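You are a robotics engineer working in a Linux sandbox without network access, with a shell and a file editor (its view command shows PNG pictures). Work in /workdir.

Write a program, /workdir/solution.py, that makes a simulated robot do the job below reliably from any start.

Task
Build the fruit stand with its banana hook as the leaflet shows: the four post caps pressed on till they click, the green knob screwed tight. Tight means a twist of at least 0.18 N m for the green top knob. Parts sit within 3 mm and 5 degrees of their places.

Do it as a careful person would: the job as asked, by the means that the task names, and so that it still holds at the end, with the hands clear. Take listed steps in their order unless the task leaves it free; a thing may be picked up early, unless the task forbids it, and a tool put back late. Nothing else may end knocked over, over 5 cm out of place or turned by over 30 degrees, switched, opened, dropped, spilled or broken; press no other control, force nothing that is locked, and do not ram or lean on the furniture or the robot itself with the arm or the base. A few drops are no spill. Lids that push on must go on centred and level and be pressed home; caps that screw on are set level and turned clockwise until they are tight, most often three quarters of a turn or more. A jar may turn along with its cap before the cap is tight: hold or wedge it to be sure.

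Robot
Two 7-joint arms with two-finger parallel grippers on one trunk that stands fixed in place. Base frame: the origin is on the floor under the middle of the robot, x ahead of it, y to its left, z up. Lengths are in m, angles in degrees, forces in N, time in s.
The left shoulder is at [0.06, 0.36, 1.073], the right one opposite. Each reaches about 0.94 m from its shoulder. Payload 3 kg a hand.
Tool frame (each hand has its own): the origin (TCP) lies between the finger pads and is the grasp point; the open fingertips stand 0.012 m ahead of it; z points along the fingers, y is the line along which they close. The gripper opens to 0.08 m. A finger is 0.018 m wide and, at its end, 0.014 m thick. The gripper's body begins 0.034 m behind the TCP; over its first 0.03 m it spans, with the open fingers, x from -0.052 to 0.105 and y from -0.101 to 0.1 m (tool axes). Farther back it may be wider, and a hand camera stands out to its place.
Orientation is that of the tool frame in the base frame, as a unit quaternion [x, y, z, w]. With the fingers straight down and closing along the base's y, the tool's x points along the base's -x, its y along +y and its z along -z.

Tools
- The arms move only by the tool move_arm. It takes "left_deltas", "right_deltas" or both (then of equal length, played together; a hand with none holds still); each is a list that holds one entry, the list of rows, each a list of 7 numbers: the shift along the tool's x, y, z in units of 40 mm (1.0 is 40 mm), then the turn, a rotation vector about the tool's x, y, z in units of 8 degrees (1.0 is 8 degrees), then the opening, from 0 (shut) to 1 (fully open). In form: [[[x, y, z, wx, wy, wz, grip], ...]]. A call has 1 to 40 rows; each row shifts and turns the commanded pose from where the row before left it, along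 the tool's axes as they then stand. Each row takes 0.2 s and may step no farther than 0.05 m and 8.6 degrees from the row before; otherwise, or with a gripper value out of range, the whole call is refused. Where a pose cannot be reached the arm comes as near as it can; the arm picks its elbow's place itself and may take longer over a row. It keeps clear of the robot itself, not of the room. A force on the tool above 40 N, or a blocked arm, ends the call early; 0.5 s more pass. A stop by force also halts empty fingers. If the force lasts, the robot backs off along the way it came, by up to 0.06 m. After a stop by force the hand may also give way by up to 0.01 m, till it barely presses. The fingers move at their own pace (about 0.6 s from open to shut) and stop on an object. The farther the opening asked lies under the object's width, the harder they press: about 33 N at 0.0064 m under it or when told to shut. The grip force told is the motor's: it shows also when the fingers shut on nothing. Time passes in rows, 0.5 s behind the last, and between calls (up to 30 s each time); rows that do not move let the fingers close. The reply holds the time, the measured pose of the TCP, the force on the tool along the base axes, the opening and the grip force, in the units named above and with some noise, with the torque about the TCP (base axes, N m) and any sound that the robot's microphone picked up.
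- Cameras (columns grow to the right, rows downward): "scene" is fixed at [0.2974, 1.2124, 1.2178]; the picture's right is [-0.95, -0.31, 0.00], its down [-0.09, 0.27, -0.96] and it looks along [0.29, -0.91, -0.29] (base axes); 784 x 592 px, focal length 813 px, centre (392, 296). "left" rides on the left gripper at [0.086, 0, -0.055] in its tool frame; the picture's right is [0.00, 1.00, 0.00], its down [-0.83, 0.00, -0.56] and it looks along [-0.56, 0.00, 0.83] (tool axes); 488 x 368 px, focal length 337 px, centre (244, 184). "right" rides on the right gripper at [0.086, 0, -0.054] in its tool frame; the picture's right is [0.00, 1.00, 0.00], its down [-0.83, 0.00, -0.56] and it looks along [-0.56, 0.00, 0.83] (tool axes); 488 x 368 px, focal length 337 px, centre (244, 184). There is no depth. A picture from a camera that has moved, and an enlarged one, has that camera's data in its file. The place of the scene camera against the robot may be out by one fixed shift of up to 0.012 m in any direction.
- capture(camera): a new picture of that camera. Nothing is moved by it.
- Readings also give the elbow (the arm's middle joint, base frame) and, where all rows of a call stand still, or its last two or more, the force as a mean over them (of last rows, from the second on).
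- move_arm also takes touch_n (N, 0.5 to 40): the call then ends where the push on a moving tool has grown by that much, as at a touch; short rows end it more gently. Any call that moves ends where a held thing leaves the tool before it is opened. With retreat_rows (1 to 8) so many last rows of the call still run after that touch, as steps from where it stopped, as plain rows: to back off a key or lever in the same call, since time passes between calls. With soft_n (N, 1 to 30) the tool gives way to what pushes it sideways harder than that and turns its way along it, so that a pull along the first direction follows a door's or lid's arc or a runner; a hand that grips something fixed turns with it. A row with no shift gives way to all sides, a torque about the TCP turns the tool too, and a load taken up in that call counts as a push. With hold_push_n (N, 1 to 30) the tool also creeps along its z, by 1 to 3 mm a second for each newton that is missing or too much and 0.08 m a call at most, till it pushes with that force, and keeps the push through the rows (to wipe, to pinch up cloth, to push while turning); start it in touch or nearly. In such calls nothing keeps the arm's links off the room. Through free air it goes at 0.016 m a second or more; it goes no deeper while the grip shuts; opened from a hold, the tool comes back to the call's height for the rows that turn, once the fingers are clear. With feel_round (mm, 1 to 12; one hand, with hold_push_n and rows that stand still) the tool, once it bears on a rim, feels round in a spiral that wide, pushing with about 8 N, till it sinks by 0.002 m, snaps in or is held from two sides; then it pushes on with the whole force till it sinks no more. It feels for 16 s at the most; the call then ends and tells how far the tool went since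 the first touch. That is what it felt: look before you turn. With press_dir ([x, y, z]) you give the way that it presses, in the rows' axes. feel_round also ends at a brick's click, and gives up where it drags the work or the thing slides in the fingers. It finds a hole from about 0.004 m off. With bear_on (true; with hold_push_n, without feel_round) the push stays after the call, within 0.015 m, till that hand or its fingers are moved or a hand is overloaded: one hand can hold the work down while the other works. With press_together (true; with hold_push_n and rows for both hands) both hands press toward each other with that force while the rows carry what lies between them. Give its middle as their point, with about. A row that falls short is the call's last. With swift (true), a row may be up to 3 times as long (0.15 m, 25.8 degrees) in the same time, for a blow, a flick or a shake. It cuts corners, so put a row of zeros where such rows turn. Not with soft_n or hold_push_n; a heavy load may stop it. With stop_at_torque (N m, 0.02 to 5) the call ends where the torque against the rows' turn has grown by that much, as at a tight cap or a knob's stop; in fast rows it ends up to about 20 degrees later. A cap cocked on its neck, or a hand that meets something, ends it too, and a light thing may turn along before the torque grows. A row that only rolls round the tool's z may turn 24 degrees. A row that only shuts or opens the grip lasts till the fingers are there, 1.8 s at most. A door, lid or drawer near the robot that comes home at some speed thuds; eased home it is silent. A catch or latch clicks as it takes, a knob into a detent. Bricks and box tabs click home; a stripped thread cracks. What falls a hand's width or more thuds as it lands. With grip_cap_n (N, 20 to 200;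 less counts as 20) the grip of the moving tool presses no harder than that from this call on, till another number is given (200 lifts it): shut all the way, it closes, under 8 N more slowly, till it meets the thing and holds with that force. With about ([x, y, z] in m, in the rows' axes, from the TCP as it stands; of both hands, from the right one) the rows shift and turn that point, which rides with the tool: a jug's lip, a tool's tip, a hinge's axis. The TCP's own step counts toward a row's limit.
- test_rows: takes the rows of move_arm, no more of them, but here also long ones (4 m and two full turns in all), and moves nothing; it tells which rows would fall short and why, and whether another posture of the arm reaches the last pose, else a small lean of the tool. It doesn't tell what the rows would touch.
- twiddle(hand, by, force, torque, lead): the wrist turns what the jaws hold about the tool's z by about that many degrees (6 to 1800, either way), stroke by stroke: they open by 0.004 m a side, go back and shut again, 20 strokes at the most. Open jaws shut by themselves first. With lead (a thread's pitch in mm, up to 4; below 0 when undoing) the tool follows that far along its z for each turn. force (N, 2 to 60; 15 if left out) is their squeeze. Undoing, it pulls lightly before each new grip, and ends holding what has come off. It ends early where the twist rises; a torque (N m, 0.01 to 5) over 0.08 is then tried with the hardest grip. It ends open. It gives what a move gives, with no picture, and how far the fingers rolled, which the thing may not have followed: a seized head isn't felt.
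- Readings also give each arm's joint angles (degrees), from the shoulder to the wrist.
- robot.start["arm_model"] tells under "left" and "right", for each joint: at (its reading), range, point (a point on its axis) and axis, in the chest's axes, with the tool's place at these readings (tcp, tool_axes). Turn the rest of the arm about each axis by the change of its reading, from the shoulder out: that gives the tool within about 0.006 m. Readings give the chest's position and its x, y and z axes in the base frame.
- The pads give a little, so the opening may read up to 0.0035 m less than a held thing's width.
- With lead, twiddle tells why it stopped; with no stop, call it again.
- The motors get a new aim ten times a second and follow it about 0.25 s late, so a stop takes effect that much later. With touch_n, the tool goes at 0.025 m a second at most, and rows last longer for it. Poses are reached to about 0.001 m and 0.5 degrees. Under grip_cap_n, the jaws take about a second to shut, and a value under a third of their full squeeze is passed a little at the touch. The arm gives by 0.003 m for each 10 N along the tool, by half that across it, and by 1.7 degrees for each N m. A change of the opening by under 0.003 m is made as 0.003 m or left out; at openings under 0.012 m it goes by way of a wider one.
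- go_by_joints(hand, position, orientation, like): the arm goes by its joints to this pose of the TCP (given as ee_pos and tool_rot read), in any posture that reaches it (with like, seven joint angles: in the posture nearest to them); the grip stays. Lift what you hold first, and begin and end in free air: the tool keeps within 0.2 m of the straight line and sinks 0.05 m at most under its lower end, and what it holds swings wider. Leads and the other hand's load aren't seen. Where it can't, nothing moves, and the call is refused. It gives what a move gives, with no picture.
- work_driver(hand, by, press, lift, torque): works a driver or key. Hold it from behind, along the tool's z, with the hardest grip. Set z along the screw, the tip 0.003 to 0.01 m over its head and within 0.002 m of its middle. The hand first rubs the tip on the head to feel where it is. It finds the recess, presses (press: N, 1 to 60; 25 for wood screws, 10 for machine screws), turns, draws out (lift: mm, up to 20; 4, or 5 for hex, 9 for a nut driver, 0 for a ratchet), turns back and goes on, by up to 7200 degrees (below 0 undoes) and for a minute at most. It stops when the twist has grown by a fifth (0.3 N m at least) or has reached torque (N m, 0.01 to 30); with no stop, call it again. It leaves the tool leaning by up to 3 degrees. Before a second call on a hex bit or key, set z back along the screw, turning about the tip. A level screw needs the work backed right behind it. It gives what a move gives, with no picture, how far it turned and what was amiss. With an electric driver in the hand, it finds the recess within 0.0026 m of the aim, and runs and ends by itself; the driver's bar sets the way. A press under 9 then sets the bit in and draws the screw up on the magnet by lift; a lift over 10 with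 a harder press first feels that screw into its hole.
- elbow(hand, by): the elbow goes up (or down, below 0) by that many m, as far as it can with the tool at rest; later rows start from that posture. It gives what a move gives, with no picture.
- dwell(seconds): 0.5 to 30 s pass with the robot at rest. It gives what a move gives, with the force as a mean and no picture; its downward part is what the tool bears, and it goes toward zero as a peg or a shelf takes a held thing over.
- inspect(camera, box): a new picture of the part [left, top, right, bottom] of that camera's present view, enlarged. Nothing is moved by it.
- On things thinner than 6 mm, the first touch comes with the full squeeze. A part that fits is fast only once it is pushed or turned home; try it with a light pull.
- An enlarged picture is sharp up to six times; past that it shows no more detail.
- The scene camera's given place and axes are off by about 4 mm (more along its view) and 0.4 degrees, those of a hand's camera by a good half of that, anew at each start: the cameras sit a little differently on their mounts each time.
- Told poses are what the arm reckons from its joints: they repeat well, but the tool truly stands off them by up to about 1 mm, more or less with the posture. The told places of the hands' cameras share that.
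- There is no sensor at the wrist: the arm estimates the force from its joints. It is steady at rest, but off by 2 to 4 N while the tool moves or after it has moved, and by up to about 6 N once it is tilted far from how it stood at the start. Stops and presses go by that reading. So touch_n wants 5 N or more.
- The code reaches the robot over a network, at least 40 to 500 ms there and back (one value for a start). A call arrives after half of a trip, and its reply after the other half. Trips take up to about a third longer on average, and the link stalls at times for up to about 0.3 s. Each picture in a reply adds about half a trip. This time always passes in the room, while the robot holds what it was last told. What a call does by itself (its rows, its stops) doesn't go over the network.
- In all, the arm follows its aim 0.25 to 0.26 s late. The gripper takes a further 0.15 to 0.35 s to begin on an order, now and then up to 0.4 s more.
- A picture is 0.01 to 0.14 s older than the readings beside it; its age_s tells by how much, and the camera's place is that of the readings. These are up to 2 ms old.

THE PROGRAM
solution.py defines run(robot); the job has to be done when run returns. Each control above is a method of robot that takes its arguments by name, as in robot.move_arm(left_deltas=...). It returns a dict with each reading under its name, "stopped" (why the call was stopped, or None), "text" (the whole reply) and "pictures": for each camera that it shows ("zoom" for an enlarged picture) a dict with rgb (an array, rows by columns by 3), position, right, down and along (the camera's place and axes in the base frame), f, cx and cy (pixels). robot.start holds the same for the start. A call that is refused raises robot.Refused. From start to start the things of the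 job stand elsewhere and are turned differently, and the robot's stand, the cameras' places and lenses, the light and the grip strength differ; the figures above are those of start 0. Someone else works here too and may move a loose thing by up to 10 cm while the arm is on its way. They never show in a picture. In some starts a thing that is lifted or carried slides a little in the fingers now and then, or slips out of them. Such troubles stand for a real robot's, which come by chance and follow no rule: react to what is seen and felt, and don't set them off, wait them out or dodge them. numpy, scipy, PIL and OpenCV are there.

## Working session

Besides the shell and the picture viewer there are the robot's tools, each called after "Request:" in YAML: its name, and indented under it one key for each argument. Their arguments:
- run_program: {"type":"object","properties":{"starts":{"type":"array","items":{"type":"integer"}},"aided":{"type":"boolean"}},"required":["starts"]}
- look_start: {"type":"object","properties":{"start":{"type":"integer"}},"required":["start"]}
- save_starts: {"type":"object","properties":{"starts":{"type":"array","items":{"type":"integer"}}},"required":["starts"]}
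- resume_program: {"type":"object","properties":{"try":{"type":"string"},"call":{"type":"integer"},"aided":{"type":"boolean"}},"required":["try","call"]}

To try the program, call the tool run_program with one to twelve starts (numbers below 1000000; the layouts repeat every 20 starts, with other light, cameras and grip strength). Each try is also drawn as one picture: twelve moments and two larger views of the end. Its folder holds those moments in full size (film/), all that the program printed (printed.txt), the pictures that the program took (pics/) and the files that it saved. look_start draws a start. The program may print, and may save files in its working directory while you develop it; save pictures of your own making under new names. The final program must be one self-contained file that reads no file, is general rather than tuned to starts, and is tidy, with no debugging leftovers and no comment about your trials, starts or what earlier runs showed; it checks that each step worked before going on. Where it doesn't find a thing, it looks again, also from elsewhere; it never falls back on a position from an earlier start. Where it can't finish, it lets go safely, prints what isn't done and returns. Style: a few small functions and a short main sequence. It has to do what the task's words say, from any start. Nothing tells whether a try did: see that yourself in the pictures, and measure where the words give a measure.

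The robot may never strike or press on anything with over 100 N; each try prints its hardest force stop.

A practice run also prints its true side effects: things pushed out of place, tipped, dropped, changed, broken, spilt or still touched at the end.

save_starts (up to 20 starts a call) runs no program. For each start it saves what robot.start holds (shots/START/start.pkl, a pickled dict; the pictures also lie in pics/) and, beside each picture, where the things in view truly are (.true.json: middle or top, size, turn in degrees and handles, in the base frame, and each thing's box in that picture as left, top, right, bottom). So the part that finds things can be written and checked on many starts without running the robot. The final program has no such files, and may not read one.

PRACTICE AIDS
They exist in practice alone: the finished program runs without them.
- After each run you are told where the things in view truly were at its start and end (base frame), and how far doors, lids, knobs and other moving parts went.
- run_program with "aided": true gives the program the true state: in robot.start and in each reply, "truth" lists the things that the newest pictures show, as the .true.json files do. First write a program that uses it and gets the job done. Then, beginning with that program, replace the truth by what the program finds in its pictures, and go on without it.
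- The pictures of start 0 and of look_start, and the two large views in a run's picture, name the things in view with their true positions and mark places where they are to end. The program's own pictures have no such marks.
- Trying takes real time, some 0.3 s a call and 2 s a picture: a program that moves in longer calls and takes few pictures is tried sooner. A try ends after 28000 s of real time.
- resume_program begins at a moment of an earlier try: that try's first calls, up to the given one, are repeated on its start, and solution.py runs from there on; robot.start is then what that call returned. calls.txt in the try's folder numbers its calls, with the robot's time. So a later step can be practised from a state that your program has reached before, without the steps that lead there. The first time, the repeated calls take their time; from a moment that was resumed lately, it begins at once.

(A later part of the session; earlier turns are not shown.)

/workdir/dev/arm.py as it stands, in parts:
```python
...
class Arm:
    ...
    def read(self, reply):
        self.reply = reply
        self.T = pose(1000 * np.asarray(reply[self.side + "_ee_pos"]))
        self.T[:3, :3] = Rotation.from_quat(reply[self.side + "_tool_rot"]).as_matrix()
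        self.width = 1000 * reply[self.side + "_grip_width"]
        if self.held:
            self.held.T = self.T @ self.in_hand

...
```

```bash
cd /workdir/dev; cat arm.py cell.py
```

```text
# ---------------------------------------------------------------- the arms

DOWN = pose(turn=(0, 180, 0))
REACH = 714.0


class Setback(Exception):
    """A step did not work, and may be tried again."""


class Arm:
    def __init__(self, robot, side):
        self.robot, self.side, self.sign = robot, side, 1 if side == "left" else -1
        self.opening, self.held, self.in_hand = 80.0, None, None
        self.read(robot.start)
        self.aim = self.T
        self.picture = robot.start["pictures"][side]
        self.mount = inv(self.T) @ camera_pose(self.picture)
        self.white = white_of(self.picture)

    def read(self, reply):
        self.reply = reply
        self.T = pose(1000 * np.asarray(reply[self.side + "_ee_pos"]))
        self.T[:3, :3] = Rotation.from_quat(reply[self.side + "_tool_rot"]).as_matrix()
        self.width = 1000 * reply[self.side + "_grip_width"]
        if self.held:
            self.held.T = self.T @ self.in_hand

    def hand(self, T=None, opening=None):
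        return Thing(hand_shape(round(self.width if opening is None else opening)), self.T if T is None else T)

    def heading(self, T):
        """The tool's yaw, counted within the turn that this wrist can make."""
        return (yaw_of(T @ DOWN) + 70 * self.sign + 180) % 360 - 180 - 70 * self.sign

    def reaches(self, T):
        arm = apply(T, (0, 0, -207)) - (60, 360 * self.sign, 1073)
        along = arm @ T[:3, 2]
        wrist = np.hypot(norm(arm - along * T[:3, 2]) - 88, along)
        return 290 < wrist < REACH and abs(self.heading(T) + 70 * self.sign) < 135

    def within_reach(self, T):
        """This pose, leaned toward the shoulder as far as the reach asks."""
        axis = unit(np.cross((0, 0, -1), T[:3, 3] - (60, 360 * self.sign, 1073)))
        leaned = (pose(T[:3, 3], turn=angle * axis) @ pose(-T[:3, 3]) @ T for angle in range(31))
        return next(filter(self.reaches, leaned), T)

    def blend(self, A, B, shift, turn):
        """The pose with these shares of the shift and of the turn from A to B."""
        yaws = self.heading(A), self.heading(B)
        a, b = (rotvec(pose(yaw=-yaw) @ T @ DOWN) for yaw, T in zip(yaws, (A, B)))
        return pose(A[:3, 3] + shift * (B - A)[:3, 3], yaws[0] + turn * (yaws[1] - yaws[0]), a + turn * (b - a)) @ DOWN

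    def path(self, *corners, step=35.0):
        """Poses a row apart on the straight lines between these corners."""
        poses = []
        for A, B in zip(corners, corners[1:]):
            angle = abs(self.heading(B) - self.heading(A)) + np.degrees(norm(B[:3, 2] - A[:3, 2]))
            n = int(np.ceil(max(norm((B - A)[:3, 3]) / step, angle / 8) - 1e-3))
            poses += [self.blend(A, B, k / n, k / n) for k in range(1, n + 1)]
        return poses

    def rows(self, poses):
        steps = [inv(A) @ B for A, B in zip([self.aim, *poses], poses)]
        return [[*map(float, D[:3, 3] / 40), *map(float, rotvec(D) / 8), float(self.opening / 80)] for D in steps]

    def arrive(self, reply, aim):
        """Take in a reply, and keep track of the commanded pose, from which the next rows count.

        Returns why the arm stopped early, or None."""
        self.read(reply)
        lag = inv(aim) @ self.T
        far = norm(lag[:3, 3]) > 3.5 or norm(rotvec(lag)) > 1.2
        share = 1 if reply["stopped"] or far else 0.2
        dbg('   lag', lag[:3, 3], rotvec(lag)) if norm(lag[:3, 3]) > 1.2 or norm(rotvec(lag)) > 0.6 else 0
        self.aim = aim @ pose(share * lag[:3, 3], turn=share * rotvec(lag))
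        return reply["stopped"] or ("out of reach" if far and "out of reach" in reply["text"] else None)

    def follow(self, poses, **options):
        """Run through the poses, by as many rows as it takes; returns why the arm stopped early, or None."""
        while poses:
            poses = self.path(self.aim, poses[0], step=45)[:-1] + poses
            some, poses = poses[:40], poses[40:]
            if stopped := self.arrive(self.robot.move_arm(**{self.side + "_deltas": [self.rows(some)]}, **options), some[-1]):
                return stopped

    def go(self, *goals, step=35.0, **options):
        return self.follow(self.path(self.aim, *goals, step=step) + [goals[-1]], **options)

    def raise_elbow(self):
        """Swing the elbow back up if it has drifted outward, where a wall may stand."""
        if self.sign * self.reply[self.side + "_elbow"][1] > 0.42:
            self.arrive(self.robot.elbow(hand=self.side, by=0.1), self.aim)

    def grip(self, opening):
        self.opening = min(opening, 80.0)
        self.follow([self.aim])

    @property
    def clicked(self):
        return "snap" in self.reply.get("heard", "")

    def holds(self, width):
        return self.opening < width and abs(self.width - width + 1) < 3.5

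    def twiddle(self, **options):
        self.read(self.robot.twiddle(hand=self.side, force=40, **options))
        self.aim, self.opening = self.T, self.width
        return self.reply["stopped"]

    def aimed(self, eye, target):
        """The tool's pose that puts its camera at the eye, looking at the target."""
        along = unit(np.subtract(target, eye))
        right = unit(np.cross((0, 0, 1), along))
        camera = pose(eye)
        camera[:3, :3] = np.transpose([right, np.cross(along, right), along])
        return camera @ inv(self.mount)


def move_both(arms, paths, **options):
    reply = arms[0].robot.move_arm(**{arm.side + "_deltas": [arm.rows(path)] for arm, path in zip(arms, paths)}, **options)
    return any([arm.arrive(reply, path[-1]) for arm, path in zip(arms, paths)])


# ---------------------------------------------------------------- the bench

class Bench:
    """The robot and all that it knows: the stand as far as it is built, and the loose parts."""

    def __init__(self, robot):
        self.robot = robot
        self.arms = Arm(robot, "left"), Arm(robot, "right")
        self.stand, self.loose, self.floor = [], [], None

    @property
    def base(self):
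        return self.stand[0]

    @property
    def holder(self):
        return next((arm for arm in self.arms if arm.held), None)

    def other(self, arm):
        return self.arms[arm is self.arms[0]]

    def built(self, kind):
        return [thing for thing in self.stand if thing.kind is kind]

    def missing(self, kind):
        return kind.count - sum(thing.kind is kind for thing in self.stand + self.loose)

    def obstacles(self, *excepted):
        return [thing for thing in self.stand + self.loose if thing not in excepted]

    def look(self, arm, points=None):
        """A view from this arm's camera, enlarged round the points if there are any."""
        hands = [a.hand() for a in self.arms]
        view = View(arm.picture, arm.T @ arm.mount, arm.white, hands)
        size = np.array(view.image.shape[1::-1])
        uv = np.clip(view.project(points), 0, size) if points is not None else np.array([0 * size, size])
        half = size * np.clip(np.max(np.ptp(uv, axis=0) / size), 0.2, 1) / 2
        middle = np.clip((uv.min(0) + uv.max(0)) / 2, half, size - half)
        if half[0] > 0.45 * size[0]:
            picture = self.robot.capture(camera=arm.side)["pictures"][arm.side]
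        else:
            corners = [int(v) for v in (*(middle - half), *(middle + half))]
            picture = self.robot.inspect(camera=arm.side, box=corners)["pictures"]["zoom"]
        return View(picture, view.T, arm.white, hands)

    def route(self, arm, goal):
        """Poses that lead up and across to a place over the goal, clear of all that is known."""
        things = self.obstacles(arm.held) + [self.other(arm).hand()]

        def room(T):
            solids = [arm.hand(T)] + ([Thing(arm.held.shape, T @ arm.in_hand)] if arm.held else [])
            return min(clearance(solid, things) for solid in solids)

        options = []
        for rise, (first, last) in itertools.product((0, 25, 50, 80, 120, 170), ((0, 1), (0.5, 1), (0, 0.5))):
            height = max(arm.T[2, 3], goal[2, 3]) + rise
            A, B = (up(height - T[2, 3]) @ T for T in (arm.T, goal))
            way = [*map(arm.within_reach, [A, *arm.path(A, arm.blend(A, B, first, 0), arm.blend(A, B, last, 1), B)])]
            options.append((min(map(room, way)), way))
            if options[-1][0] >= 22:
                break
        dbg('route', arm.side, goal[:3, 3], round(arm.heading(goal)), 'room', max(o[0] for o in options), len(options))
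        way = max(options, key=lambda option: option[0])[1]
        return arm.path(arm.aim, way[0]) + way[:1] + arm.path(*way)

    def travel(self, arm, goal):
        arm.raise_elbow()
        stopped = arm.follow(self.route(arm, goal)) or arm.go(goal)
        if stopped:
            raise Setback(f"the {arm.side} arm stopped on its way: {stopped}")

    def stand_by(self, arm, target=(650, 0, 800)):
        """Bring this arm aside, with its camera on the work."""
        goal = arm.aimed((620, 400 * arm.sign, 1080), target)
        if norm((goal - arm.T)[:3, 3]) > 10 or norm(rotvec(inv(goal) @ arm.T)) > 4:
            self.travel(arm, goal)

    def tour(self, shift):
        """Views of the whole bench, three from each free hand."""
        views = {arm: [] for arm in self.arms if not arm.held}
        for arm, own in views.items():
            self.stand_by(self.other(arm))
            for eye, target in (((490, 300), (740, 300)), ((780, 490), (780, 240)), ((550, 170), (720, 0))):
                eye, target = (np.multiply(point, (1, arm.sign)) - (shift, 0) for point in (eye, target))
                self.travel(arm, arm.within_reach(arm.aimed((*eye, 1120 + shift), (*target, MAT))))
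                own.append(self.look(arm))
        self.stand_by(arm)
        return views

    def calibrate(self, views, things):
        """Correct the cameras' mounts, so that all views agree on where the things are."""
        before = {arm: own[0].T for arm, own in views.items()}
        for reach in (4, 2):
            freedoms = [freedom(own, 3, 0.3) for own in views.values()]
            freedoms += [freedom([thing], (3, 3, 0), (0, 0, 2)) for thing in things]
            fit(sum(views.values(), []), things, freedoms, reach=reach)
        for arm, own in views.items():
            arm.mount = arm.mount @ inv(before[arm]) @ own[0].T

    def survey(self):
        """Find the base and all parts that are not built in yet."""
        for shift in (0, 30):
            views = self.tour(shift)
            every = sum(views.values(), [])
            if not self.stand:
                self.floor = floor_map(every)
            bases = find(every, BASE, 1, [], [thing.T for thing in self.stand[:1]], self.floor)
            if not bases:
                continue
            self.move_stand(bases[0].T) if self.stand else self.stand.append(bases[0])
            if self.holder:
                return
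            earlier, self.loose = self.loose, []
            for attempt in range(3):
                if not earlier:
                    self.calibrate(views, self.obstacles())
                if attempt and not any(map(self.missing, PARTS)):
                    return
                for kind in filter(self.missing, PARTS):
                    guesses = [thing.T for thing in earlier if thing.kind is kind]
                    self.loose += find(every, kind, self.missing(kind), self.obstacles(), guesses, self.floor)
                dbg('survey', self.base.T[:3, 3], 'missing', [k.name for k in PARTS if self.missing(k)])
        if not self.stand:
            raise Setback("the base is not to be seen")

    def move_stand(self, T):
        motion = T @ inv(self.base.T)
        for thing in self.stand:
            thing.T = motion @ thing.T
```

```bash
cd /workdir/dev; cat steps.py main.py
```

```text
# ---------------------------------------------------------------- taking a part

CANTS = [pose(turn=(angle, 0, 0)) for angle in sorted(range(-12, 13), key=abs)]


@dataclass
class Seat:
    """Where a part belongs, how far it travels in its guide to get there, and what fastens it."""
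    kind: Kind
    pose: Callable
    depth: float
    fasten: Callable


@dataclass
class Grasp:
    arm: Arm
    part: Thing
    turn: np.ndarray    # the turn of the part's frame that suits its seat
    hold: np.ndarray    # the tool in that frame
    cant: np.ndarray    # a small sideways lean while taking it, for reach


def lodged(bench, seat):
    """The loose parts that lie in or on this seat."""
    return [part for part in bench.loose if part.kind is seat.kind and norm((part.T - seat.pose())[:2, 3]) < 12]


def sits(part, seat):
    off = inv(seat.pose()) @ part.T
    return norm(off[:3, 3]) < 3 and min(norm(rotvec(off @ pose(yaw=turn))) for turn in part.kind.turns) < 5


def drawback(arm, T, opening, things, lift):
    """What speaks against working with the tool at this pose."""
    if not (arm.reaches(T) and arm.reaches(up(lift) @ T)):
        return 200.0
    room = clearance(arm.hand(T, opening), things, 12)
    return (12 - room) ** 2 / 8 + 50 * (room < 0.5) + ((arm.heading(T) + 70 * arm.sign) / 80) ** 2


def holds_on(kind):
    """Poses of the tool on an upright part, each with a cost, the best first."""
    holds = []
    for (i, x), (k, z), yaw, angle in itertools.product(enumerate(kind.grip_x), enumerate(kind.grip_z), {180, *kind.turns}, kind.leans):
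        hold = pose((x, 0, z + abs(angle) / 8), yaw) @ DOWN @ lean(angle)
        ahead, _, below = apply(inv(hold), kind.shape.corners[1::2]).T
        end_unseen = any(86 - ahead < 0.17 * (below + 55))
        holds.append((i + 3 * k + abs(angle) / 4 + 10 * (yaw not in kind.turns) + 25 * end_unseen, hold))
    return sorted(holds, key=lambda pair: pair[0])


def plan_grasp(bench, seat):
    """The arm, the loose part and the grasp that leave most room, both where it lies and in its seat."""
    kind = seat.kind
    parts = lodged(bench, seat) or [part for part in bench.loose if part.kind is kind]
    best, least = None, 200.0
    for arm, (cost, hold) in itertools.product(bench.arms, holds_on(kind)):
        if cost < least:
            cost += drawback(arm, seat.pose() @ hold, kind.width + 5, bench.obstacles(*parts), seat.depth + 4)
        for part, turn in itertools.product(parts, kind.turns):
            if cost < least:
                T = part.T @ pose(yaw=turn) @ hold
                cant = next((C for C in CANTS if arm.reaches(T @ C) and arm.reaches(up(45) @ T @ C)), CANTS[0])
                total = cost + 4 * norm(rotvec(cant)) + norm(part.T[:2, 3] - (0, 300 * arm.sign)) / 100
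                if total < least:
                    total += drawback(arm, T @ cant, kind.width + 8, bench.obstacles(part), 45)
                if total < least:
                    best, least = Grasp(arm, part, pose(yaw=turn), hold, cant), total
    if not best:
        raise Setback(f"no {kind.name} is to be had")
    dbg('plan', kind.name, best.arm.side, best.part.T[:3, 3], 'hold', best.hold[:3, 3], rotvec(best.hold @ DOWN), 'cant', rotvec(best.cant), 'heads', best.arm.heading(best.part.T @ best.turn @ best.hold).round(), best.arm.heading(seat.pose() @ best.hold).round(), 'cost', round(least, 1))
    return best


def look_over(bench, arm, part):
    """Measure a loose part again from close above it."""
    views = [bench.look(arm)]
    seen, share = best_fit(views, part.kind, [part.T], bench.obstacles(part), spread=0.5)
    dbg('look_over', part.kind.name, (inv(part.T) @ seen.T)[:3, 3], rotvec(inv(part.T) @ seen.T), round(share, 2))
    if share < 0.6:
        raise Setback(f"the {part.kind.name} is not where it was")
    return seen.T


def check_hold(arm, kind):
    if not arm.holds(kind.width):
        raise Setback(f"the {kind.name} is not in the {arm.side} hand")


def take(bench, grasp, seat):
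    arm, part = grasp.arm, grasp.part
    part.T = part.T @ grasp.turn
    bench.stand_by(bench.other(arm), seat.pose()[:3, 3])
    arm.opening = 80.0
    bench.travel(arm, arm.within_reach(up(100) @ part.T @ grasp.hold @ grasp.cant))
    part.T = look_over(bench, arm, part)
    goal = part.T @ grasp.hold @ grasp.cant
    arm.go(up(40) @ goal, step=15, touch_n=10)
    look_over(bench, arm, part)
    arm.grip(part.kind.width + 2 * np.clip(clearance(arm.hand(goal, part.kind.width), bench.obstacles(part)) - 3, 4, 10))
    if arm.go(goal, step=5, touch_n=10):
        raise Setback(f"the fingers met something over the {part.kind.name}")
    arm.grip(0)
    check_hold(arm, part.kind)
    arm.held, arm.in_hand = part, inv(grasp.hold)
    arm.go(up(45) @ arm.aim, step=8)
    check_hold(arm, part.kind)
    return arm


# ---------------------------------------------------------------- putting it in

def offsets(shape, A, B):
    """How far the shape's corners at pose A stand off those at pose B: sideways, and in height."""
    apart = apply(A, shape.corners) - apply(B, shape.corners)
    return norm(apart[:, :2], axis=1).max(), abs(apart[:, 2]).max()


def fit_work(bench, arm, part, views, reach):
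    """Fit the part, the stand and the cameras to the views; returns how well the part fits."""
    stand = [thing for thing in bench.stand if thing is not part]
    upper = [thing for thing in {*stand, part} if thing.kind in (MAST, HOOK_ARM, KNOB) and thing is not arm.held]
    socket = bench.base.T @ pose((SOCKET_X, 0, (PLATE + SOCKET_TOP) / 2))
    for reach in (10,) * bool(upper and not arm.held) + (reach, 2):
        if arm.held:
            own = freedom([part], (2, 0.1, 2), (0.5 * (part.kind is MAST), 1.5 * (part.kind.turns != ROUND), 0.2), arm.T)
        else:
            own = freedom([part], (min(reach, 3), min(reach, 3), 1), (0, 1, 1))
        freedoms = [own, freedom(stand, (reach / 2, reach / 2, 0), (0, 0, reach / 4), bench.base.T),
                    freedom(views[:1], 0.7, 0.1), freedom(views[1:], 1.0, 0.15), freedom(upper, 0.3, (1.5, 1.5, 0.15), socket),
                    *(freedom([thing], thing.kind.play[:3], thing.kind.play[3:]) for thing in stand if any(thing.kind.play))]
        shares = fit(views, [part, *stand], freedoms, [thing for thing in bench.loose if thing is not part], reach)
    dbg('   base share', round(shares[bench.base], 2)) if shares[bench.base] < 0.7 else 0
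    if shares[bench.base] < 0.25:
        raise Setback("the stand is not where it was")
    return shares[part]


def find_in_hand(bench, arm, views, share):
    """Catch up with a part that has slid or turned between the fingers; returns whether it has."""
    part, tries = arm.held, []
    for sink, angle in itertools.product((0, 7), (0,) if part.kind.turns == ROUND else (0, 4, -4, 8, -8, 13, -13)):
        guess = Thing(part.shape, arm.T @ pose((0, 0, sink)) @ lean(angle) @ arm.in_hand, part.kind)
        for reach in (6, 3):
            free = freedom([guess], (4, 0.1, 4), (0, 3 * (part.kind.turns != ROUND), 0.2), arm.T)
            match = fit(views, [guess], [free], bench.obstacles(part), reach)[guess]
        tries.append((match, guess.T))
    best, T = max(tries, key=lambda pair: pair[0])
    dbg('in_hand', (inv(part.T) @ T)[:3, 3], rotvec(inv(part.T) @ T), round(share, 2), round(best, 2))
    if best > max(share + 0.2, 0.6):
        part.T = T
    return part.T is T


def measure(bench, arm, part, reach, jolted=False):
    """Look at the part and the stand with both hands; returns how well the part fits."""
    around = apply(part.T, part.shape.corners)
    around = np.vstack([around + (25, 25, 10), around - (25, 25, 30)])
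    views = [bench.look(arm), bench.look(bench.other(arm), around)]
    before = part.T, bench.base.T  # dbg(
    share = fit_work(bench, arm, part, views, reach)
    if arm.held and (jolted or share < 0.55) and find_in_hand(bench, arm, views, share):
        share = fit_work(bench, arm, part, views, 2.5)
    dbg('measure', part.kind.name, 'part', (inv(before[0]) @ part.T)[:3, 3], rotvec(inv(before[0]) @ part.T), 'base', (inv(before[1]) @ bench.base.T)[:3, 3], rotvec(inv(before[1]) @ bench.base.T)[2:], 'share', round(share, 2), 'cam', (inv(arm.T) @ views[0].T - arm.mount)[:3, 3])
    if arm.held:
        arm.in_hand = inv(arm.T) @ part.T
        arm.mount = pose((0, 0.7 * (inv(arm.T) @ views[0].T - arm.mount)[1, 3], 0)) @ arm.mount
    return share


def over(arm, seat, height):
    """The tool's pose that puts the held part at this height over its seat."""
    return up(height) @ seat.pose() @ inv(arm.in_hand)


def above(part, seat):
    return (part.T - seat.pose())[2, 3]


def line_up(bench, arm, seat):
    """Bring the held part straight over its guide, by sight."""
    part = arm.held
    for _ in range(4):
        arm.go(over(arm, seat, seat.depth + 4), step=4)
        check_hold(arm, part.kind)
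        measure(bench, arm, part, 2.5)
        dbg('  lined', (inv(seat.pose()) @ part.T)[:3, 3], rotvec(inv(seat.pose()) @ part.T), 'aim', round(offsets(part.shape, arm.aim @ arm.in_hand, seat.pose())[0], 2))
        if offsets(part.shape, arm.aim @ arm.in_hand, seat.pose())[0] < 0.8:
            return


def set_in(bench, arm, seat):
    """Lower the held part into its guide till it rests; after a miss, keep away from the end that caught, and circle."""
    part, entry, aside = arm.held, max(seat.depth - 8, -0.5), np.zeros(3)
    for circle in (0, 0.7, 1.2):
        line_up(bench, arm, seat)
        heights = np.linspace(seat.depth + 2, entry, 19 if circle else 7)
        way = [pose(aside + (circle * np.cos(k), circle * np.sin(k), 0)) @ over(arm, seat, z) for k, z in enumerate(heights)]
        measure(bench, arm, part, 2.5, jolted=arm.follow(way + [pose(aside) @ over(arm, seat, entry)], touch_n=10))
        dbg('entered', part.kind.name, offsets(part.shape, part.T, up(entry) @ seat.pose()), arm.reply['stopped'])
        if offsets(part.shape, part.T, up(entry) @ seat.pose())[1] < 2.2:
            arm.go(pose(aside) @ over(arm, seat, -1), step=4, touch_n=10)
            dbg('set_in', part.kind.name, 'above', round(above(part, seat), 2), arm.reply['stopped'])
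            if above(part, seat) < 2:
                return
        aside = -np.clip(50 * part.T[2, 0], -1, 1) * seat.pose()[:3, 0]
        arm.go(up(seat.depth + 9 - above(part, seat)) @ arm.aim, step=5)
    raise Setback(f"the {part.kind.name} does not go in")


def press_on(bench, arm, seat):
    """Set the held cap on its peg and press it till it clicks."""
    part = arm.held
    for _ in range(3):
        line_up(bench, arm, seat)
        arm.go(over(arm, seat, -1), step=1, touch_n=14)
        dbg('press_on touch', round(above(part, seat), 2), arm.reply['stopped'])
        for _ in range(5):
            if arm.clicked or above(part, seat) > 3:
                break
            arm.go(up(-2) @ arm.aim, step=1)
            dbg('press_on more', round(above(part, seat), 2), arm.reply[arm.side + '_wrist_force'], arm.clicked)
        if arm.clicked:
            arm.go(over(arm, seat, -1), step=2)
            return
        arm.go(over(arm, seat, seat.depth + 4), step=5)
    raise Setback(f"the {part.kind.name} does not click on")


def screw_on(bench, arm, seat):
    """Set the held knob on the stud and turn it till it is down and tight."""
    part = arm.held
    line_up(bench, arm, seat)
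    arm.go(over(arm, seat, 0), step=1, touch_n=6)
    dbg('screw_on touch', round(above(part, seat), 2), arm.reply['stopped'])
    if above(part, seat) > seat.depth - 2:
        raise Setback("the knob does not go over the stud")
    for torque in (0.3, 0.3, 0.3, 0.3, 0.3, 0.24):
        stopped = arm.twiddle(by=1080, torque=torque, lead=1.0)
        dbg('twiddle', round(above(part, seat), 2), arm.reply['fingers rolled'], arm.reply['strokes'], stopped, arm.reply.get('heard'))
        if stopped and "torque asked" in stopped and above(part, seat) < 3:
            return
    raise Setback("the knob does not come tight")


def let_go(bench, arm):
    part, arm.held = arm.held, None
    arm.grip(part.kind.width + 2 * np.clip(clearance(arm.hand(), bench.obstacles(part)) - 2, 2.5, 8))
    arm.go(up(35) @ arm.aim, step=8)
    arm.opening = 80.0
    arm.go(arm.within_reach(up(60) @ arm.aim))


def free_hands(bench):
    """Open and raise the hands that carry nothing."""
    for arm in bench.arms:
        if arm.held and not arm.holds(arm.held.kind.width):
            arm.held = None
        if not arm.held and arm.opening < 80:
            arm.grip(max(arm.width + 6, arm.opening))
            arm.go(arm.within_reach(up(50) @ arm.aim), step=10)
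            arm.opening = 80.0


def insist(step):
    """Make a step look at everything anew and try again after a setback."""
    def tries(bench, goal):
        for left in reversed(range(4)):
            try:
                return step(bench, goal)
            except Setback as setback:
                dbg('SETBACK', setback)
                if not left:
                    raise
                print(f"{str(setback)[:90]}: trying again")
                free_hands(bench)
                bench.survey()
    return tries


@insist
def build_in(bench, seat):
    """Take a part, bring it over its seat, fasten it there and see that it sits."""
    arm = bench.holder or take(bench, plan_grasp(bench, seat), seat)
    part = arm.held
    bench.stand_by(bench.other(arm), seat.pose()[:3, 3])
    bench.travel(arm, arm.within_reach(over(arm, seat, seat.depth + 25)))
    check_hold(arm, part.kind)
    measure(bench, arm, part, 4)
    seat.fasten(bench, arm, seat)
    let_go(bench, arm)
    share = measure(bench, arm, part, 3)
    dbg('placed', part.kind.name, (inv(seat.pose()) @ part.T)[:3, 3], rotvec(inv(seat.pose()) @ part.T))
    if seat.fasten is set_in and not (share > 0.45 and sits(part, seat)):
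        raise Setback(f"the {part.kind.name} does not sit right")
    part.T = seat.pose()
    bench.loose.remove(part)
    bench.stand.append(part)


# ---------------------------------------------------------------- moving the stand

def take_posts(bench, arms):
    """Grip the near posts, or the caps on them."""
    height, width = (POST_TOP + CAP.grip_z[0], CAP.width) if bench.built(CAP) else (POST_TOP - 14, 26)
    holds = [pose((-85.3, 112.4 * arm.sign, height), -90 * arm.sign) @ DOWN for arm in arms]
    for arm, hold in zip(arms, holds):
        arm.opening = 80.0
        bench.travel(arm, up(110) @ bench.base.T @ hold)
    for rise, step in ((45, 15), (0, 5)):
        see_stand(bench, arms)
        for arm, hold in zip(arms, holds):
            arm.opening = width + 24
            if arm.go(up(rise) @ bench.base.T @ hold, step=step, touch_n=10):
                raise Setback("the fingers met something over a post")
    for arm in arms:
        arm.opening = 0.0
    move_both(arms, [[arm.aim] for arm in arms])
    if not all(arm.holds(width) for arm in arms):
        raise Setback("the posts are not in the hands")


def leave_posts(bench, arms):
    for arm in arms:
        arm.opening = arm.width + 24
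    move_both(arms, [[arm.aim] for arm in arms])
    for arm in arms:
        arm.go(up(40) @ arm.aim, step=10)
        arm.opening = 80.0
        arm.go(up(70) @ arm.aim)
    see_stand(bench, arms)


@insist
def slide(bench, goal):
    """Slide the stand over the table to this pose, with both hands."""
    take_posts(bench, bench.arms)
    start, motion = bench.base.T, inv(bench.base.T) @ goal
    shares = np.linspace(0, 1, int(norm(motion[:3, 3]) / 6 + abs(yaw_of(motion))) + 2)[1:]
    way = [start @ pose(k * motion[:3, 3], k * yaw_of(motion)) @ inv(start) for k in shares]
    move_both(bench.arms, [[step @ arm.aim for step in way] for arm in bench.arms])
    bench.move_stand(goal)
    leave_posts(bench, bench.arms)


def see_stand(bench, arms):
    views = [bench.look(arm) for arm in arms]
    seen, share = best_fit(views, BASE, [bench.base.T], bench.obstacles(bench.base), spread=0.7)
    dbg('see_stand', seen.T[:3, 3], yaw_of(seen.T).round(2), (inv(bench.base.T) @ seen.T)[:3, 3], round(share, 2))
    if share < 0.4:
        raise Setback("the stand is not where it was")
    bench.move_stand(seen.T)


def on(thing, at, yaw=0):
    """A pose on a thing, which follows the thing."""
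    return lambda: thing.T @ pose(at, yaw)


def in_notches(bench, x):
    """The pose of a slat, which follows both bearers."""
    def place():
        left, right = ((inv(bench.base.T) @ bearer.T)[0, 3] for bearer in bench.built(BEARER))
        return bench.base.T @ pose((x + (left + right) / 2, 0, 28), 90 - np.degrees((left - right) / np.ptp(GROOVE_Y)))
    return place


def run(robot):
    bench = Bench(robot)
    survey(bench)
    base, home = bench.base, bench.base.T
    slide(bench, pose((680, 15, TABLE)))
    for y in GROOVE_Y:
        build_in(bench, Seat(BEARER, on(base, (0, y, 14)), 6, set_in))
    slide(bench, pose((621, 0, TABLE)))
    for x in NOTCH_X:
        build_in(bench, Seat(SLAT, in_notches(bench, x), 7, set_in))
    for y in (112.4, -112.4):
        build_in(bench, Seat(END_BOARD, on(base, (0, y, PLATE)), POST_TOP - PLATE, set_in))
    for z, x in itertools.product((PLATE, PLATE + 34), (85.3, -85.3)):
        build_in(bench, Seat(LONG_BOARD, on(base, (x, 0, z), 90), POST_TOP - z, set_in))
    for x, y in POSTS:
        build_in(bench, Seat(CAP, on(base, (x, y, POST_TOP)), 8, press_on))
    build_in(bench, Seat(MAST, on(base, (SOCKET_X, 0, PLATE)), SOCKET_TOP - PLATE, set_in))
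    mast, = bench.built(MAST)
    build_in(bench, Seat(HOOK_ARM, on(mast, (0, 0, 220), 180), 19.5, set_in))
    build_in(bench, Seat(KNOB, on(mast, (0, 0, 240)), 11, screw_on))
    slide(bench, home)
    for arm in bench.arms:
        bench.stand_by(arm)


def survey(bench):
    bench.survey()
```

```bash
cd /workdir/dev; cat hooks.py build.sh lib.py fake.py ov.py t8.py; cat t.sh ev.sh tr.sh
```

```text
# ---- development hooks
import pickle as _pk, time as _tm
np.set_printoptions(precision=2, suppress=True, linewidth=200)
_LOG = []
_fit = fit
_SAVE = [True]
def _name(t): return t.kind.name if t.kind else 'hand'
def fit(views, things, freedoms, others=(), reach=4.0):
    before = [t.T for t in things]
    r = _fit(views, things, freedoms, others, reach)
    if _SAVE[0]:
        _LOG.append(dict(views=[(v.id, v.T) for v in views], things=[(_name(t), t.T, b, r[t]) for t, b in zip(things, before)],
                         others=[(_name(t), t.T) for t in others if t not in things], call=_CALLS[0]))
    return r
def _quiet(f):
    def g(*a, **k):
        was, _SAVE[0] = _SAVE[0], False
        try: return f(*a, **k)
        finally: _SAVE[0] = was
    return g
find, find_in_hand = _quiet(find), _quiet(find_in_hand)
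_VIEWS = []
_CALLS = [0]
_look = Bench.look
def _look2(self, arm, points=None):
    v = _look(self, arm, points)
    v.id = len(_VIEWS)
    _VIEWS.append(dict(call=_CALLS[0], side=arm.side, T=v.T, f=v.f, centre=v.centre, white=v.white, hands=[(a.T, a.width) for a in self.arms]))
    return v
Bench.look = _look2
class _Spy:
    def __init__(s, robot): s.r = robot; s.start = robot.start; s.Refused = robot.Refused; s.out = open('trace.txt', 'w')
    def __getattr__(s, name):
        def call(**k):
            _CALLS[0] += 1
            r = getattr(s.r, name)(**k)
            if name not in ('capture', 'inspect'):
                side = 'left' if 'left_deltas' in k or k.get('hand') == 'left' else 'right'
                extra = [l for l in r['text'].split('\n') if not l.startswith(('t:', 'left_', 'right_', 'chest', 'left joints', 'right joints'))]
                print(_CALLS[0], name, side, {a: (len(b[0]) if 'deltas' in a else b) for a, b in k.items()}, r.get(side + '_ee_pos'), 'F', r.get(side + '_wrist_force'), 'w', r.get(side + '_grip_width'), 'E', r.get(side + '_elbow'), 'J', r.get(side + '_joint angles'), r['stopped'] or '', *extra, file=s.out, flush=True)
            return r
        return call
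_SPY = []
def dbg(*a): print('#', _CALLS[0], *a, file=_SPY[0].out, flush=True)
_STEP = [0]
_DEPTH = [0]
_KINDS = {k.name: k for k in (BASE, *PARTS)}
_STATES = {}
def _step(f):
    def g(bench, *a, **k):
        if _DEPTH[0]: return f(bench, *a, **k)
        _STEP[0] += 1
        if _STEP[0] == 1 and _FROM:
            st = _OLD[1][_FROM[1]]
            bench.stand, bench.loose = ([Thing(_KINDS[n].shape, T, _KINDS[n]) for n, T in st[key]] for key in ('stand', 'loose'))
            for arm, (m, o) in zip(bench.arms, st['arms']): arm.mount, arm.opening = m, o
            for key, v in st['extra'].items(): setattr(bench, key, v)
        if _FROM and _STEP[0] < _FROM[1]: return
        if _STEP[0] in _SKIP: return
        _STATES[_STEP[0]] = dict(call=_CALLS[0], arms=[(a.mount, a.opening) for a in bench.arms], extra={k: v for k, v in vars(bench).items() if isinstance(v, (np.ndarray, float, int))},
                                 **{key: [(t.kind.name, t.T) for t in getattr(bench, key)] for key in ('stand', 'loose')})
        dbg('=== STEP', _STEP[0], getattr(getattr(a[0], 'kind', 0), 'name', '') if a else '', 'wall', round(_tm.time() - _T0))
        if _STEP[0] > _UNTIL: raise _Done()
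        _DEPTH[0] += 1
        try: return f(bench, *a, **k)
        except Setback as e:
            if any(arm.held for arm in bench.arms) or not a or not isinstance(a[0], Seat) or a[0].kind in (BEARER, MAST, HOOK_ARM): raise
            print('SKIPPED', a[0].kind.name, e); dbg('SKIPPED', e)
            for arm in bench.arms: arm.opening = 80.0; arm.go(arm.within_reach(up(50) @ arm.aim))
        finally: _DEPTH[0] -= 1; _dump()
    return g
class _Done(BaseException): pass
survey, slide, build_in = map(_step, (survey, slide, build_in))
_run = run
_T0 = _tm.time()
def _dump():
    _pk.dump((_VIEWS, _LOG), open('log.pkl', 'wb')); _pk.dump((_SPY[0].start, _STATES), open('state.pkl', 'wb'))
def run(robot):
    global _OLD
    spy = _Spy(robot); _SPY.append(spy)
    if _FROM:
        import glob
        _OLD = _pk.load(open(glob.glob(f'/workdir/runs/{_FROM[0]}*/state.pkl')[0], 'rb'))
        spy.start = {**robot.start, 'pictures': _OLD[0]['pictures']}
        _CALLS[0] = _OLD[1][_FROM[1]]['call']
        now = spy.start; init = Arm.__init__
        def init2(self, r, side):
            r.start = _OLD[0]; init(self, r, side); self.read(now); self.aim = self.T
        Arm.__init__ = init2
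    try: _run(spy)
    except _Done: pass
    except Setback as e: print('FAILED', e); dbg('FAILED', e)
    finally: _dump()
# usage: build.sh [until step] [run-number from-step]
cd /workdir/dev; cat geo.py shapes.py vis.py arm.py cell.py steps.py ${MAIN:-main.py} hooks.py > ../solution.py
echo "_SKIP = [${SKIP}]" >> ../solution.py
echo "_UNTIL = ${1:-99}" >> ../solution.py
if [ -n "$2" ]; then echo "_FROM = ('$2', $3)" >> ../solution.py; python3 -c "
import pickle,glob;d=glob.glob('/workdir/runs/$2*')[0];print(d,'call',pickle.load(open(d+'/state.pkl','rb'))[1][$3]['call'])"; else echo "_FROM = None" >> ../solution.py; fi
cd ..; python3 -c "import solution"
"""offline helpers: from lib import *"""
import pickle,glob,json,sys,os,time
from PIL import Image
_d=os.path.dirname(os.path.abspath(__file__))
for _f in 'geo shapes vis arm cell steps'.split():
    if os.path.exists(f'{_d}/{_f}.py'): exec(compile(open(f'{_d}/{_f}.py').read(),f'{_d}/{_f}.py','exec'))
np.set_printoptions(precision=2,suppress=True,linewidth=200)
KINDS={k.name:k for k in (BASE,*PARTS)}
def thing(name,T): return Thing(KINDS[name].shape,T,KINDS[name])
class Run:
    def __init__(s,pat):
        s.dir=sorted(glob.glob(f'/workdir/runs/{pat}*'))[-1]
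        s.meta,s.log=pickle.load(open(s.dir+'/log.pkl','rb'))[:2]
        s.files=sorted((f for f in glob.glob(s.dir+'/pics/*.png') if not os.path.basename(f).startswith('000')),key=lambda f:int(os.path.basename(f).split('_')[0]))
    def view(s,i,T=None):
        m=s.meta[i]; rgb=np.array(Image.open(s.files[i]).convert('RGB'))
        v=View(dict(rgb=rgb,f=m['f'],cx=m['centre'][0]+.5,cy=m['centre'][1]+.5),m['T'] if T is None else T,m['white'],[Thing(hand_shape(round(w)),H) for H,w in m['hands']])
        v.rgb=rgb;v.id=i;return v
    def show(s,k,scale=1.6,before=False):
        L=s.log[k]; th=[thing(n,b if before else T) for n,T,b,r in L['things']]; ot=[thing(n,T) for n,T in L['others'] if n in KINDS]
        return [draw(s.view(i,None if before else T),th,ot,scale) for i,T in L['views']]
def draw(view,things,others=(),scale=2,col=(255,0,255)):
    im=cv2.resize(view.rgb.astype(np.uint8),None,fx=scale,fy=scale,interpolation=cv2.INTER_CUBIC)
    for th in things:
        p,t=view.edges(th,[*things,*others])
        for u in view.project(p): cv2.circle(im,tuple(int(a) for a in np.round(((u+.5)*scale-.5)*16)),18,col if th.kind is BASE else (0,255,255),-1,cv2.LINE_AA,4)
    return im
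def sheet(ims,cols,name='/workdir/pics/m.png'):
    h=max(i.shape[0] for i in ims);w=max(i.shape[1] for i in ims)
    M=np.zeros((h*((len(ims)+cols-1)//cols),w*cols,3),np.uint8)
    for k,i in enumerate(ims): M[(k//cols)*h:(k//cols)*h+i.shape[0],(k%cols)*w:(k%cols)*w+i.shape[1]]=i
    Image.fromarray(M).save(name)
"""kinematic stand-in for the robot: checks plans, routes and reach on the saved layouts"""
import sys
from lib import *
import lib
NAMES={'bamboo base with posts':BASE,'long dark board':LONG_BOARD,'floor slat':SLAT,'end board with hand slot':END_BOARD,'notched bearer':BEARER,'mast':MAST,'banana hook arm':HOOK_ARM,'green top knob':KNOB}
def layout(n):
    th={}
    for c in('scene','left','right'):
        for t in json.load(open(f'/workdir/shots/{n}/pics/000_{c}.true.json'))['things']: th[(t['name'],tuple(t['centre']))]=t
    out=[]
    for t in th.values():
        k=NAMES.get(t['name'])
        if not k: continue
        c=np.array(t['centre'])*1000; z=t['foot_top_z'][0]*1000
        yaw=t['yaw']+(0 if k in(LONG_BOARD,SLAT,END_BOARD) else 90); yaw=(yaw+90)%180-90
        T=pose((c[0],c[1],z),yaw)@pose({BASE:(-22.8,0,0),HOOK_ARM:(61,0,0)}.get(k,(0,0,0)),180*(k is HOOK_ARM))
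        out.append(Thing(k.shape,T,k))
    h=[t for t in out if t.kind is HOOK_ARM]
    if h:
        for x in(-73,-8):
            for y in(-70,-135): out.append(Thing(CAP.shape,pose(apply(h[0].T,(-x,-y,0))),CAP))
    return out
class Fake:
    def __init__(s,n):
        s.start=pickle.load(open(f'/workdir/shots/{n}/start.pkl','rb')); s.r=dict(s.start); s.r['stopped']=None; s.r['text']=''; s.calls=0; s.rowsn=0
    def elbow(s,**k): return dict(s.r)
    def move_arm(s,**k):
        s.calls+=1
        for arm in s.bench.arms:
            rows=k.get(arm.side+'_deltas')
            if rows:
                T=arm.T; bad=0; low=99
                for r in rows[0]:
                    assert norm(r[:3])*40<50 and norm(r[3:6])*8<8.6,r
                    T=T@pose(np.array(r[:3])*40,turn=np.array(r[3:6])*8); s.rowsn+=1
                    bad+=not arm.reaches(T)
                if bad: print('   UNREACHED rows',bad,arm.side,T[:3,3])
                s.r[arm.side+'_ee_pos']=T[:3,3]/1000; s.r[arm.side+'_tool_rot']=Rotation.from_matrix(T[:3,:3]).as_quat()
                s.r[arm.side+'_grip_width']=r[6]*.08 or s.w/1000
        return dict(s.r)
def go(n,verbose):
    G=vars(lib); exec(compile(open('/workdir/dev/main.py').read(),'main.py','exec'),G)
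    f=Fake(n); L=layout(n); f.w=26
    def dbg(*a):
        if a[0]=='plan': f.w=KINDS[a[1]].width
        if a[0]=='plan' and (verbose or a[-1]>35): print(*a)
        if a[0]=='route' and a[5]<22: print('  ',*a)
    def survey(b):
        f.bench=b; b.stand=[t for t in L if t.kind is BASE]; b.loose=[t for t in L if t.kind is not BASE]
        if any(map(b.missing,PARTS)): raise Setback('layout incomplete')
        b.home=b.base.T
        for a in b.arms: b.stand_by(a)
    G.update(dbg=dbg,survey=survey,look_over=lambda b,a,p:p.T,measure=lambda *a,**k:1,sits=lambda p,s:True,see_stand=lambda *a:None,print=lambda *a:None)
    if '_tp' not in G: G['_tp']=G['take_posts']
    def tp(b,arms): f.w=32 if b.built(CAP) else 26; G['_tp'](b,arms)
    G.update(take_posts=tp,press_on=set_in,screw_on=set_in)
    t=time.time()
    try: G['run'](f)
    except Setback as e: print('SETBACK',e)
    print(n,'calls',f.calls,'rows',f.rowsn,'cpu',round(time.time()-t))
for n in sys.argv[2:]: go(int(n),int(sys.argv[1]))
"""ov.py run call [call...] : overlays of the last fit at these calls"""
from lib import *
r=Run(sys.argv[1]); ims=[]
for c in sys.argv[2:]:
    ks=[k for k,L in enumerate(r.log) if L['call']==abs(int(c))]
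    ims+=r.show(ks[-1]) if int(c)>0 else [cv2.resize(r.view(i).rgb,None,fx=1.6,fy=1.6,interpolation=cv2.INTER_CUBIC) for i,_ in r.log[ks[-1]]['views']]
sheet(ims,2)
"""first survey on logged tours"""
from lib import *
import lib
low=[]
lib.dbg=lambda *a: low.append(a[1:]) if a[0].strip()=='find' else 0
for pat in sys.argv[1:]:
    r=Run(pat); start,states=pickle.load(open(r.dir+'/state.pkl','rb'))
    class R: pass
    R.start=start; b=Bench(R); vs=[r.view(i) for i in range(6)]
    b.tour=lambda shift:{b.arms[0]:vs[:3],b.arms[1]:vs[3:]}
    low.clear(); t=time.time(); b.survey()
    old=[T for n,T in states[2]['loose']]
    d=[min(norm((p.T-T)[:2,3]) for T in old) for p in b.loose]
    print(pat,round(time.time()-t),'missing',[k.name for k in PARTS if b.missing(k)],'z',{round(p.T[2,3],1) for p in b.loose},'moved',np.round(max(d),1),'mount',[(a.mount-m)[:3,3].round(1) for a,(m,o) in zip(b.arms,states[2]['arms'])])
    print('    ',[(l[0],l[3]) for l in low])
sheet([np.dstack([(b.floor-740)*30]*3).astype(np.uint8)],1)
W=${W:-170} sh /workdir/dev/tr.sh "$@" | sed -e 's/np.float64//g; s/\(\.[0-9][0-9]\)[0-9]*/\1/g; s/stopped in row.*as was.*/TOUCH/' | grep -v -E '^[0-9]+ .*TOUCH'
# ev.sh RUN [n before]: lines leading up to each setback
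W=${W:-190} sh /workdir/dev/tr.sh $1 | sed -e 's/np.float64//g; s/\(\.[0-9][0-9]\)[0-9]*/\1/g' | grep -v '   find ' | grep -B${2:-3} -m${3:-99} SETBACK
# tr.sh run [from call] [to call] : compact trace; V=1 also shows the calls
f=$(ls -d /workdir/runs/$1* | tail -1)/trace.txt
awk -v a=${2:-0} -v b=${3:-99999} '{n=($1=="#")?$2:$1; if(n>=a&&n<=b)print}' $f | sed -e 's/move_arm //; s/_deltas//g; s/  */ /g; s/\[ /[/g; s/ \]/]/g; s/-0\. /0 /g; s/-0\.\]/0]/g' | { if [ -n "$V" ]; then grep -v ' route .* room [23]'; else grep -E '^#|stop|touch:|click|thud|left the|sound|heard' | grep -v ' route .* room [23]' | grep -v ' lag '; fi; } | cut -c1-${W:-200}
```

```bash
cd /workdir/dev; python3 - <<'E'
s=open('steps.py').read()
s=s.replace("50 * (room < 0.5)","25 * max(0.5 - room, 0)")
open('steps.py','w').write(s)
E
timeout 500 python3 fake.py 0 0 3 7 12 15 16 2>&1 | cut -c1-200; cd ..; sh dev/build.sh
```

```text
   route right [594.7 -97.4 925. ] 90 room 20.700000000000074 18
plan slat left [713. 325. 748.] hold [34.   0.  14.5] [  0.  -0. 180.] cant [0. 0. 0.] heads -90.0 -90.0 cost 37.6
plan end board right [ 876. -227.  748.] hold [-15.   0.  61.] [ 0. -8.  0.] cant [7. 0. 0.] heads 91.0 0.0 cost 42.5
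0 calls 374 rows 2225 cpu 9
plan slat left [713. 325. 748.] hold [34.   0.  14.5] [  0.  -0. 180.] cant [0. 0. 0.] heads -90.0 -90.0 cost 37.6
3 calls 374 rows 2240 cpu 8
plan slat left [713. 315. 748.] hold [34.   0.  14.5] [  0.  -0. 180.] cant [0. 0. 0.] heads -92.0 -90.0 cost 37.6
7 calls 374 rows 2201 cpu 8
plan slat left [708. 316. 748.] hold [34.   0.  14.5] [  0.  -0. 180.] cant [0. 0. 0.] heads -92.0 -90.0 cost 37.5
plan end board right [ 876. -235.  748.] hold [ 0.  0. 60.] [ 0. -0.  0.] cant [8. 0. 0.] heads 93.0 0.0 cost 41.6
12 calls 374 rows 2223 cpu 8
plan slat left [713. 325. 748.] hold [34.   0.  14.5] [  0.  -0. 180.] cant [0. 0. 0.] heads -90.0 -90.0 cost 37.6
15 calls 374 rows 2236 cpu 8
plan slat left [714. 324. 748.] hold [34.   0.  14.5] [  0.  -0. 180.] cant [0. 0. 0.] heads -91.0 -90.0 cost 37.6
16 calls 374 rows 2217 cpu 8
```

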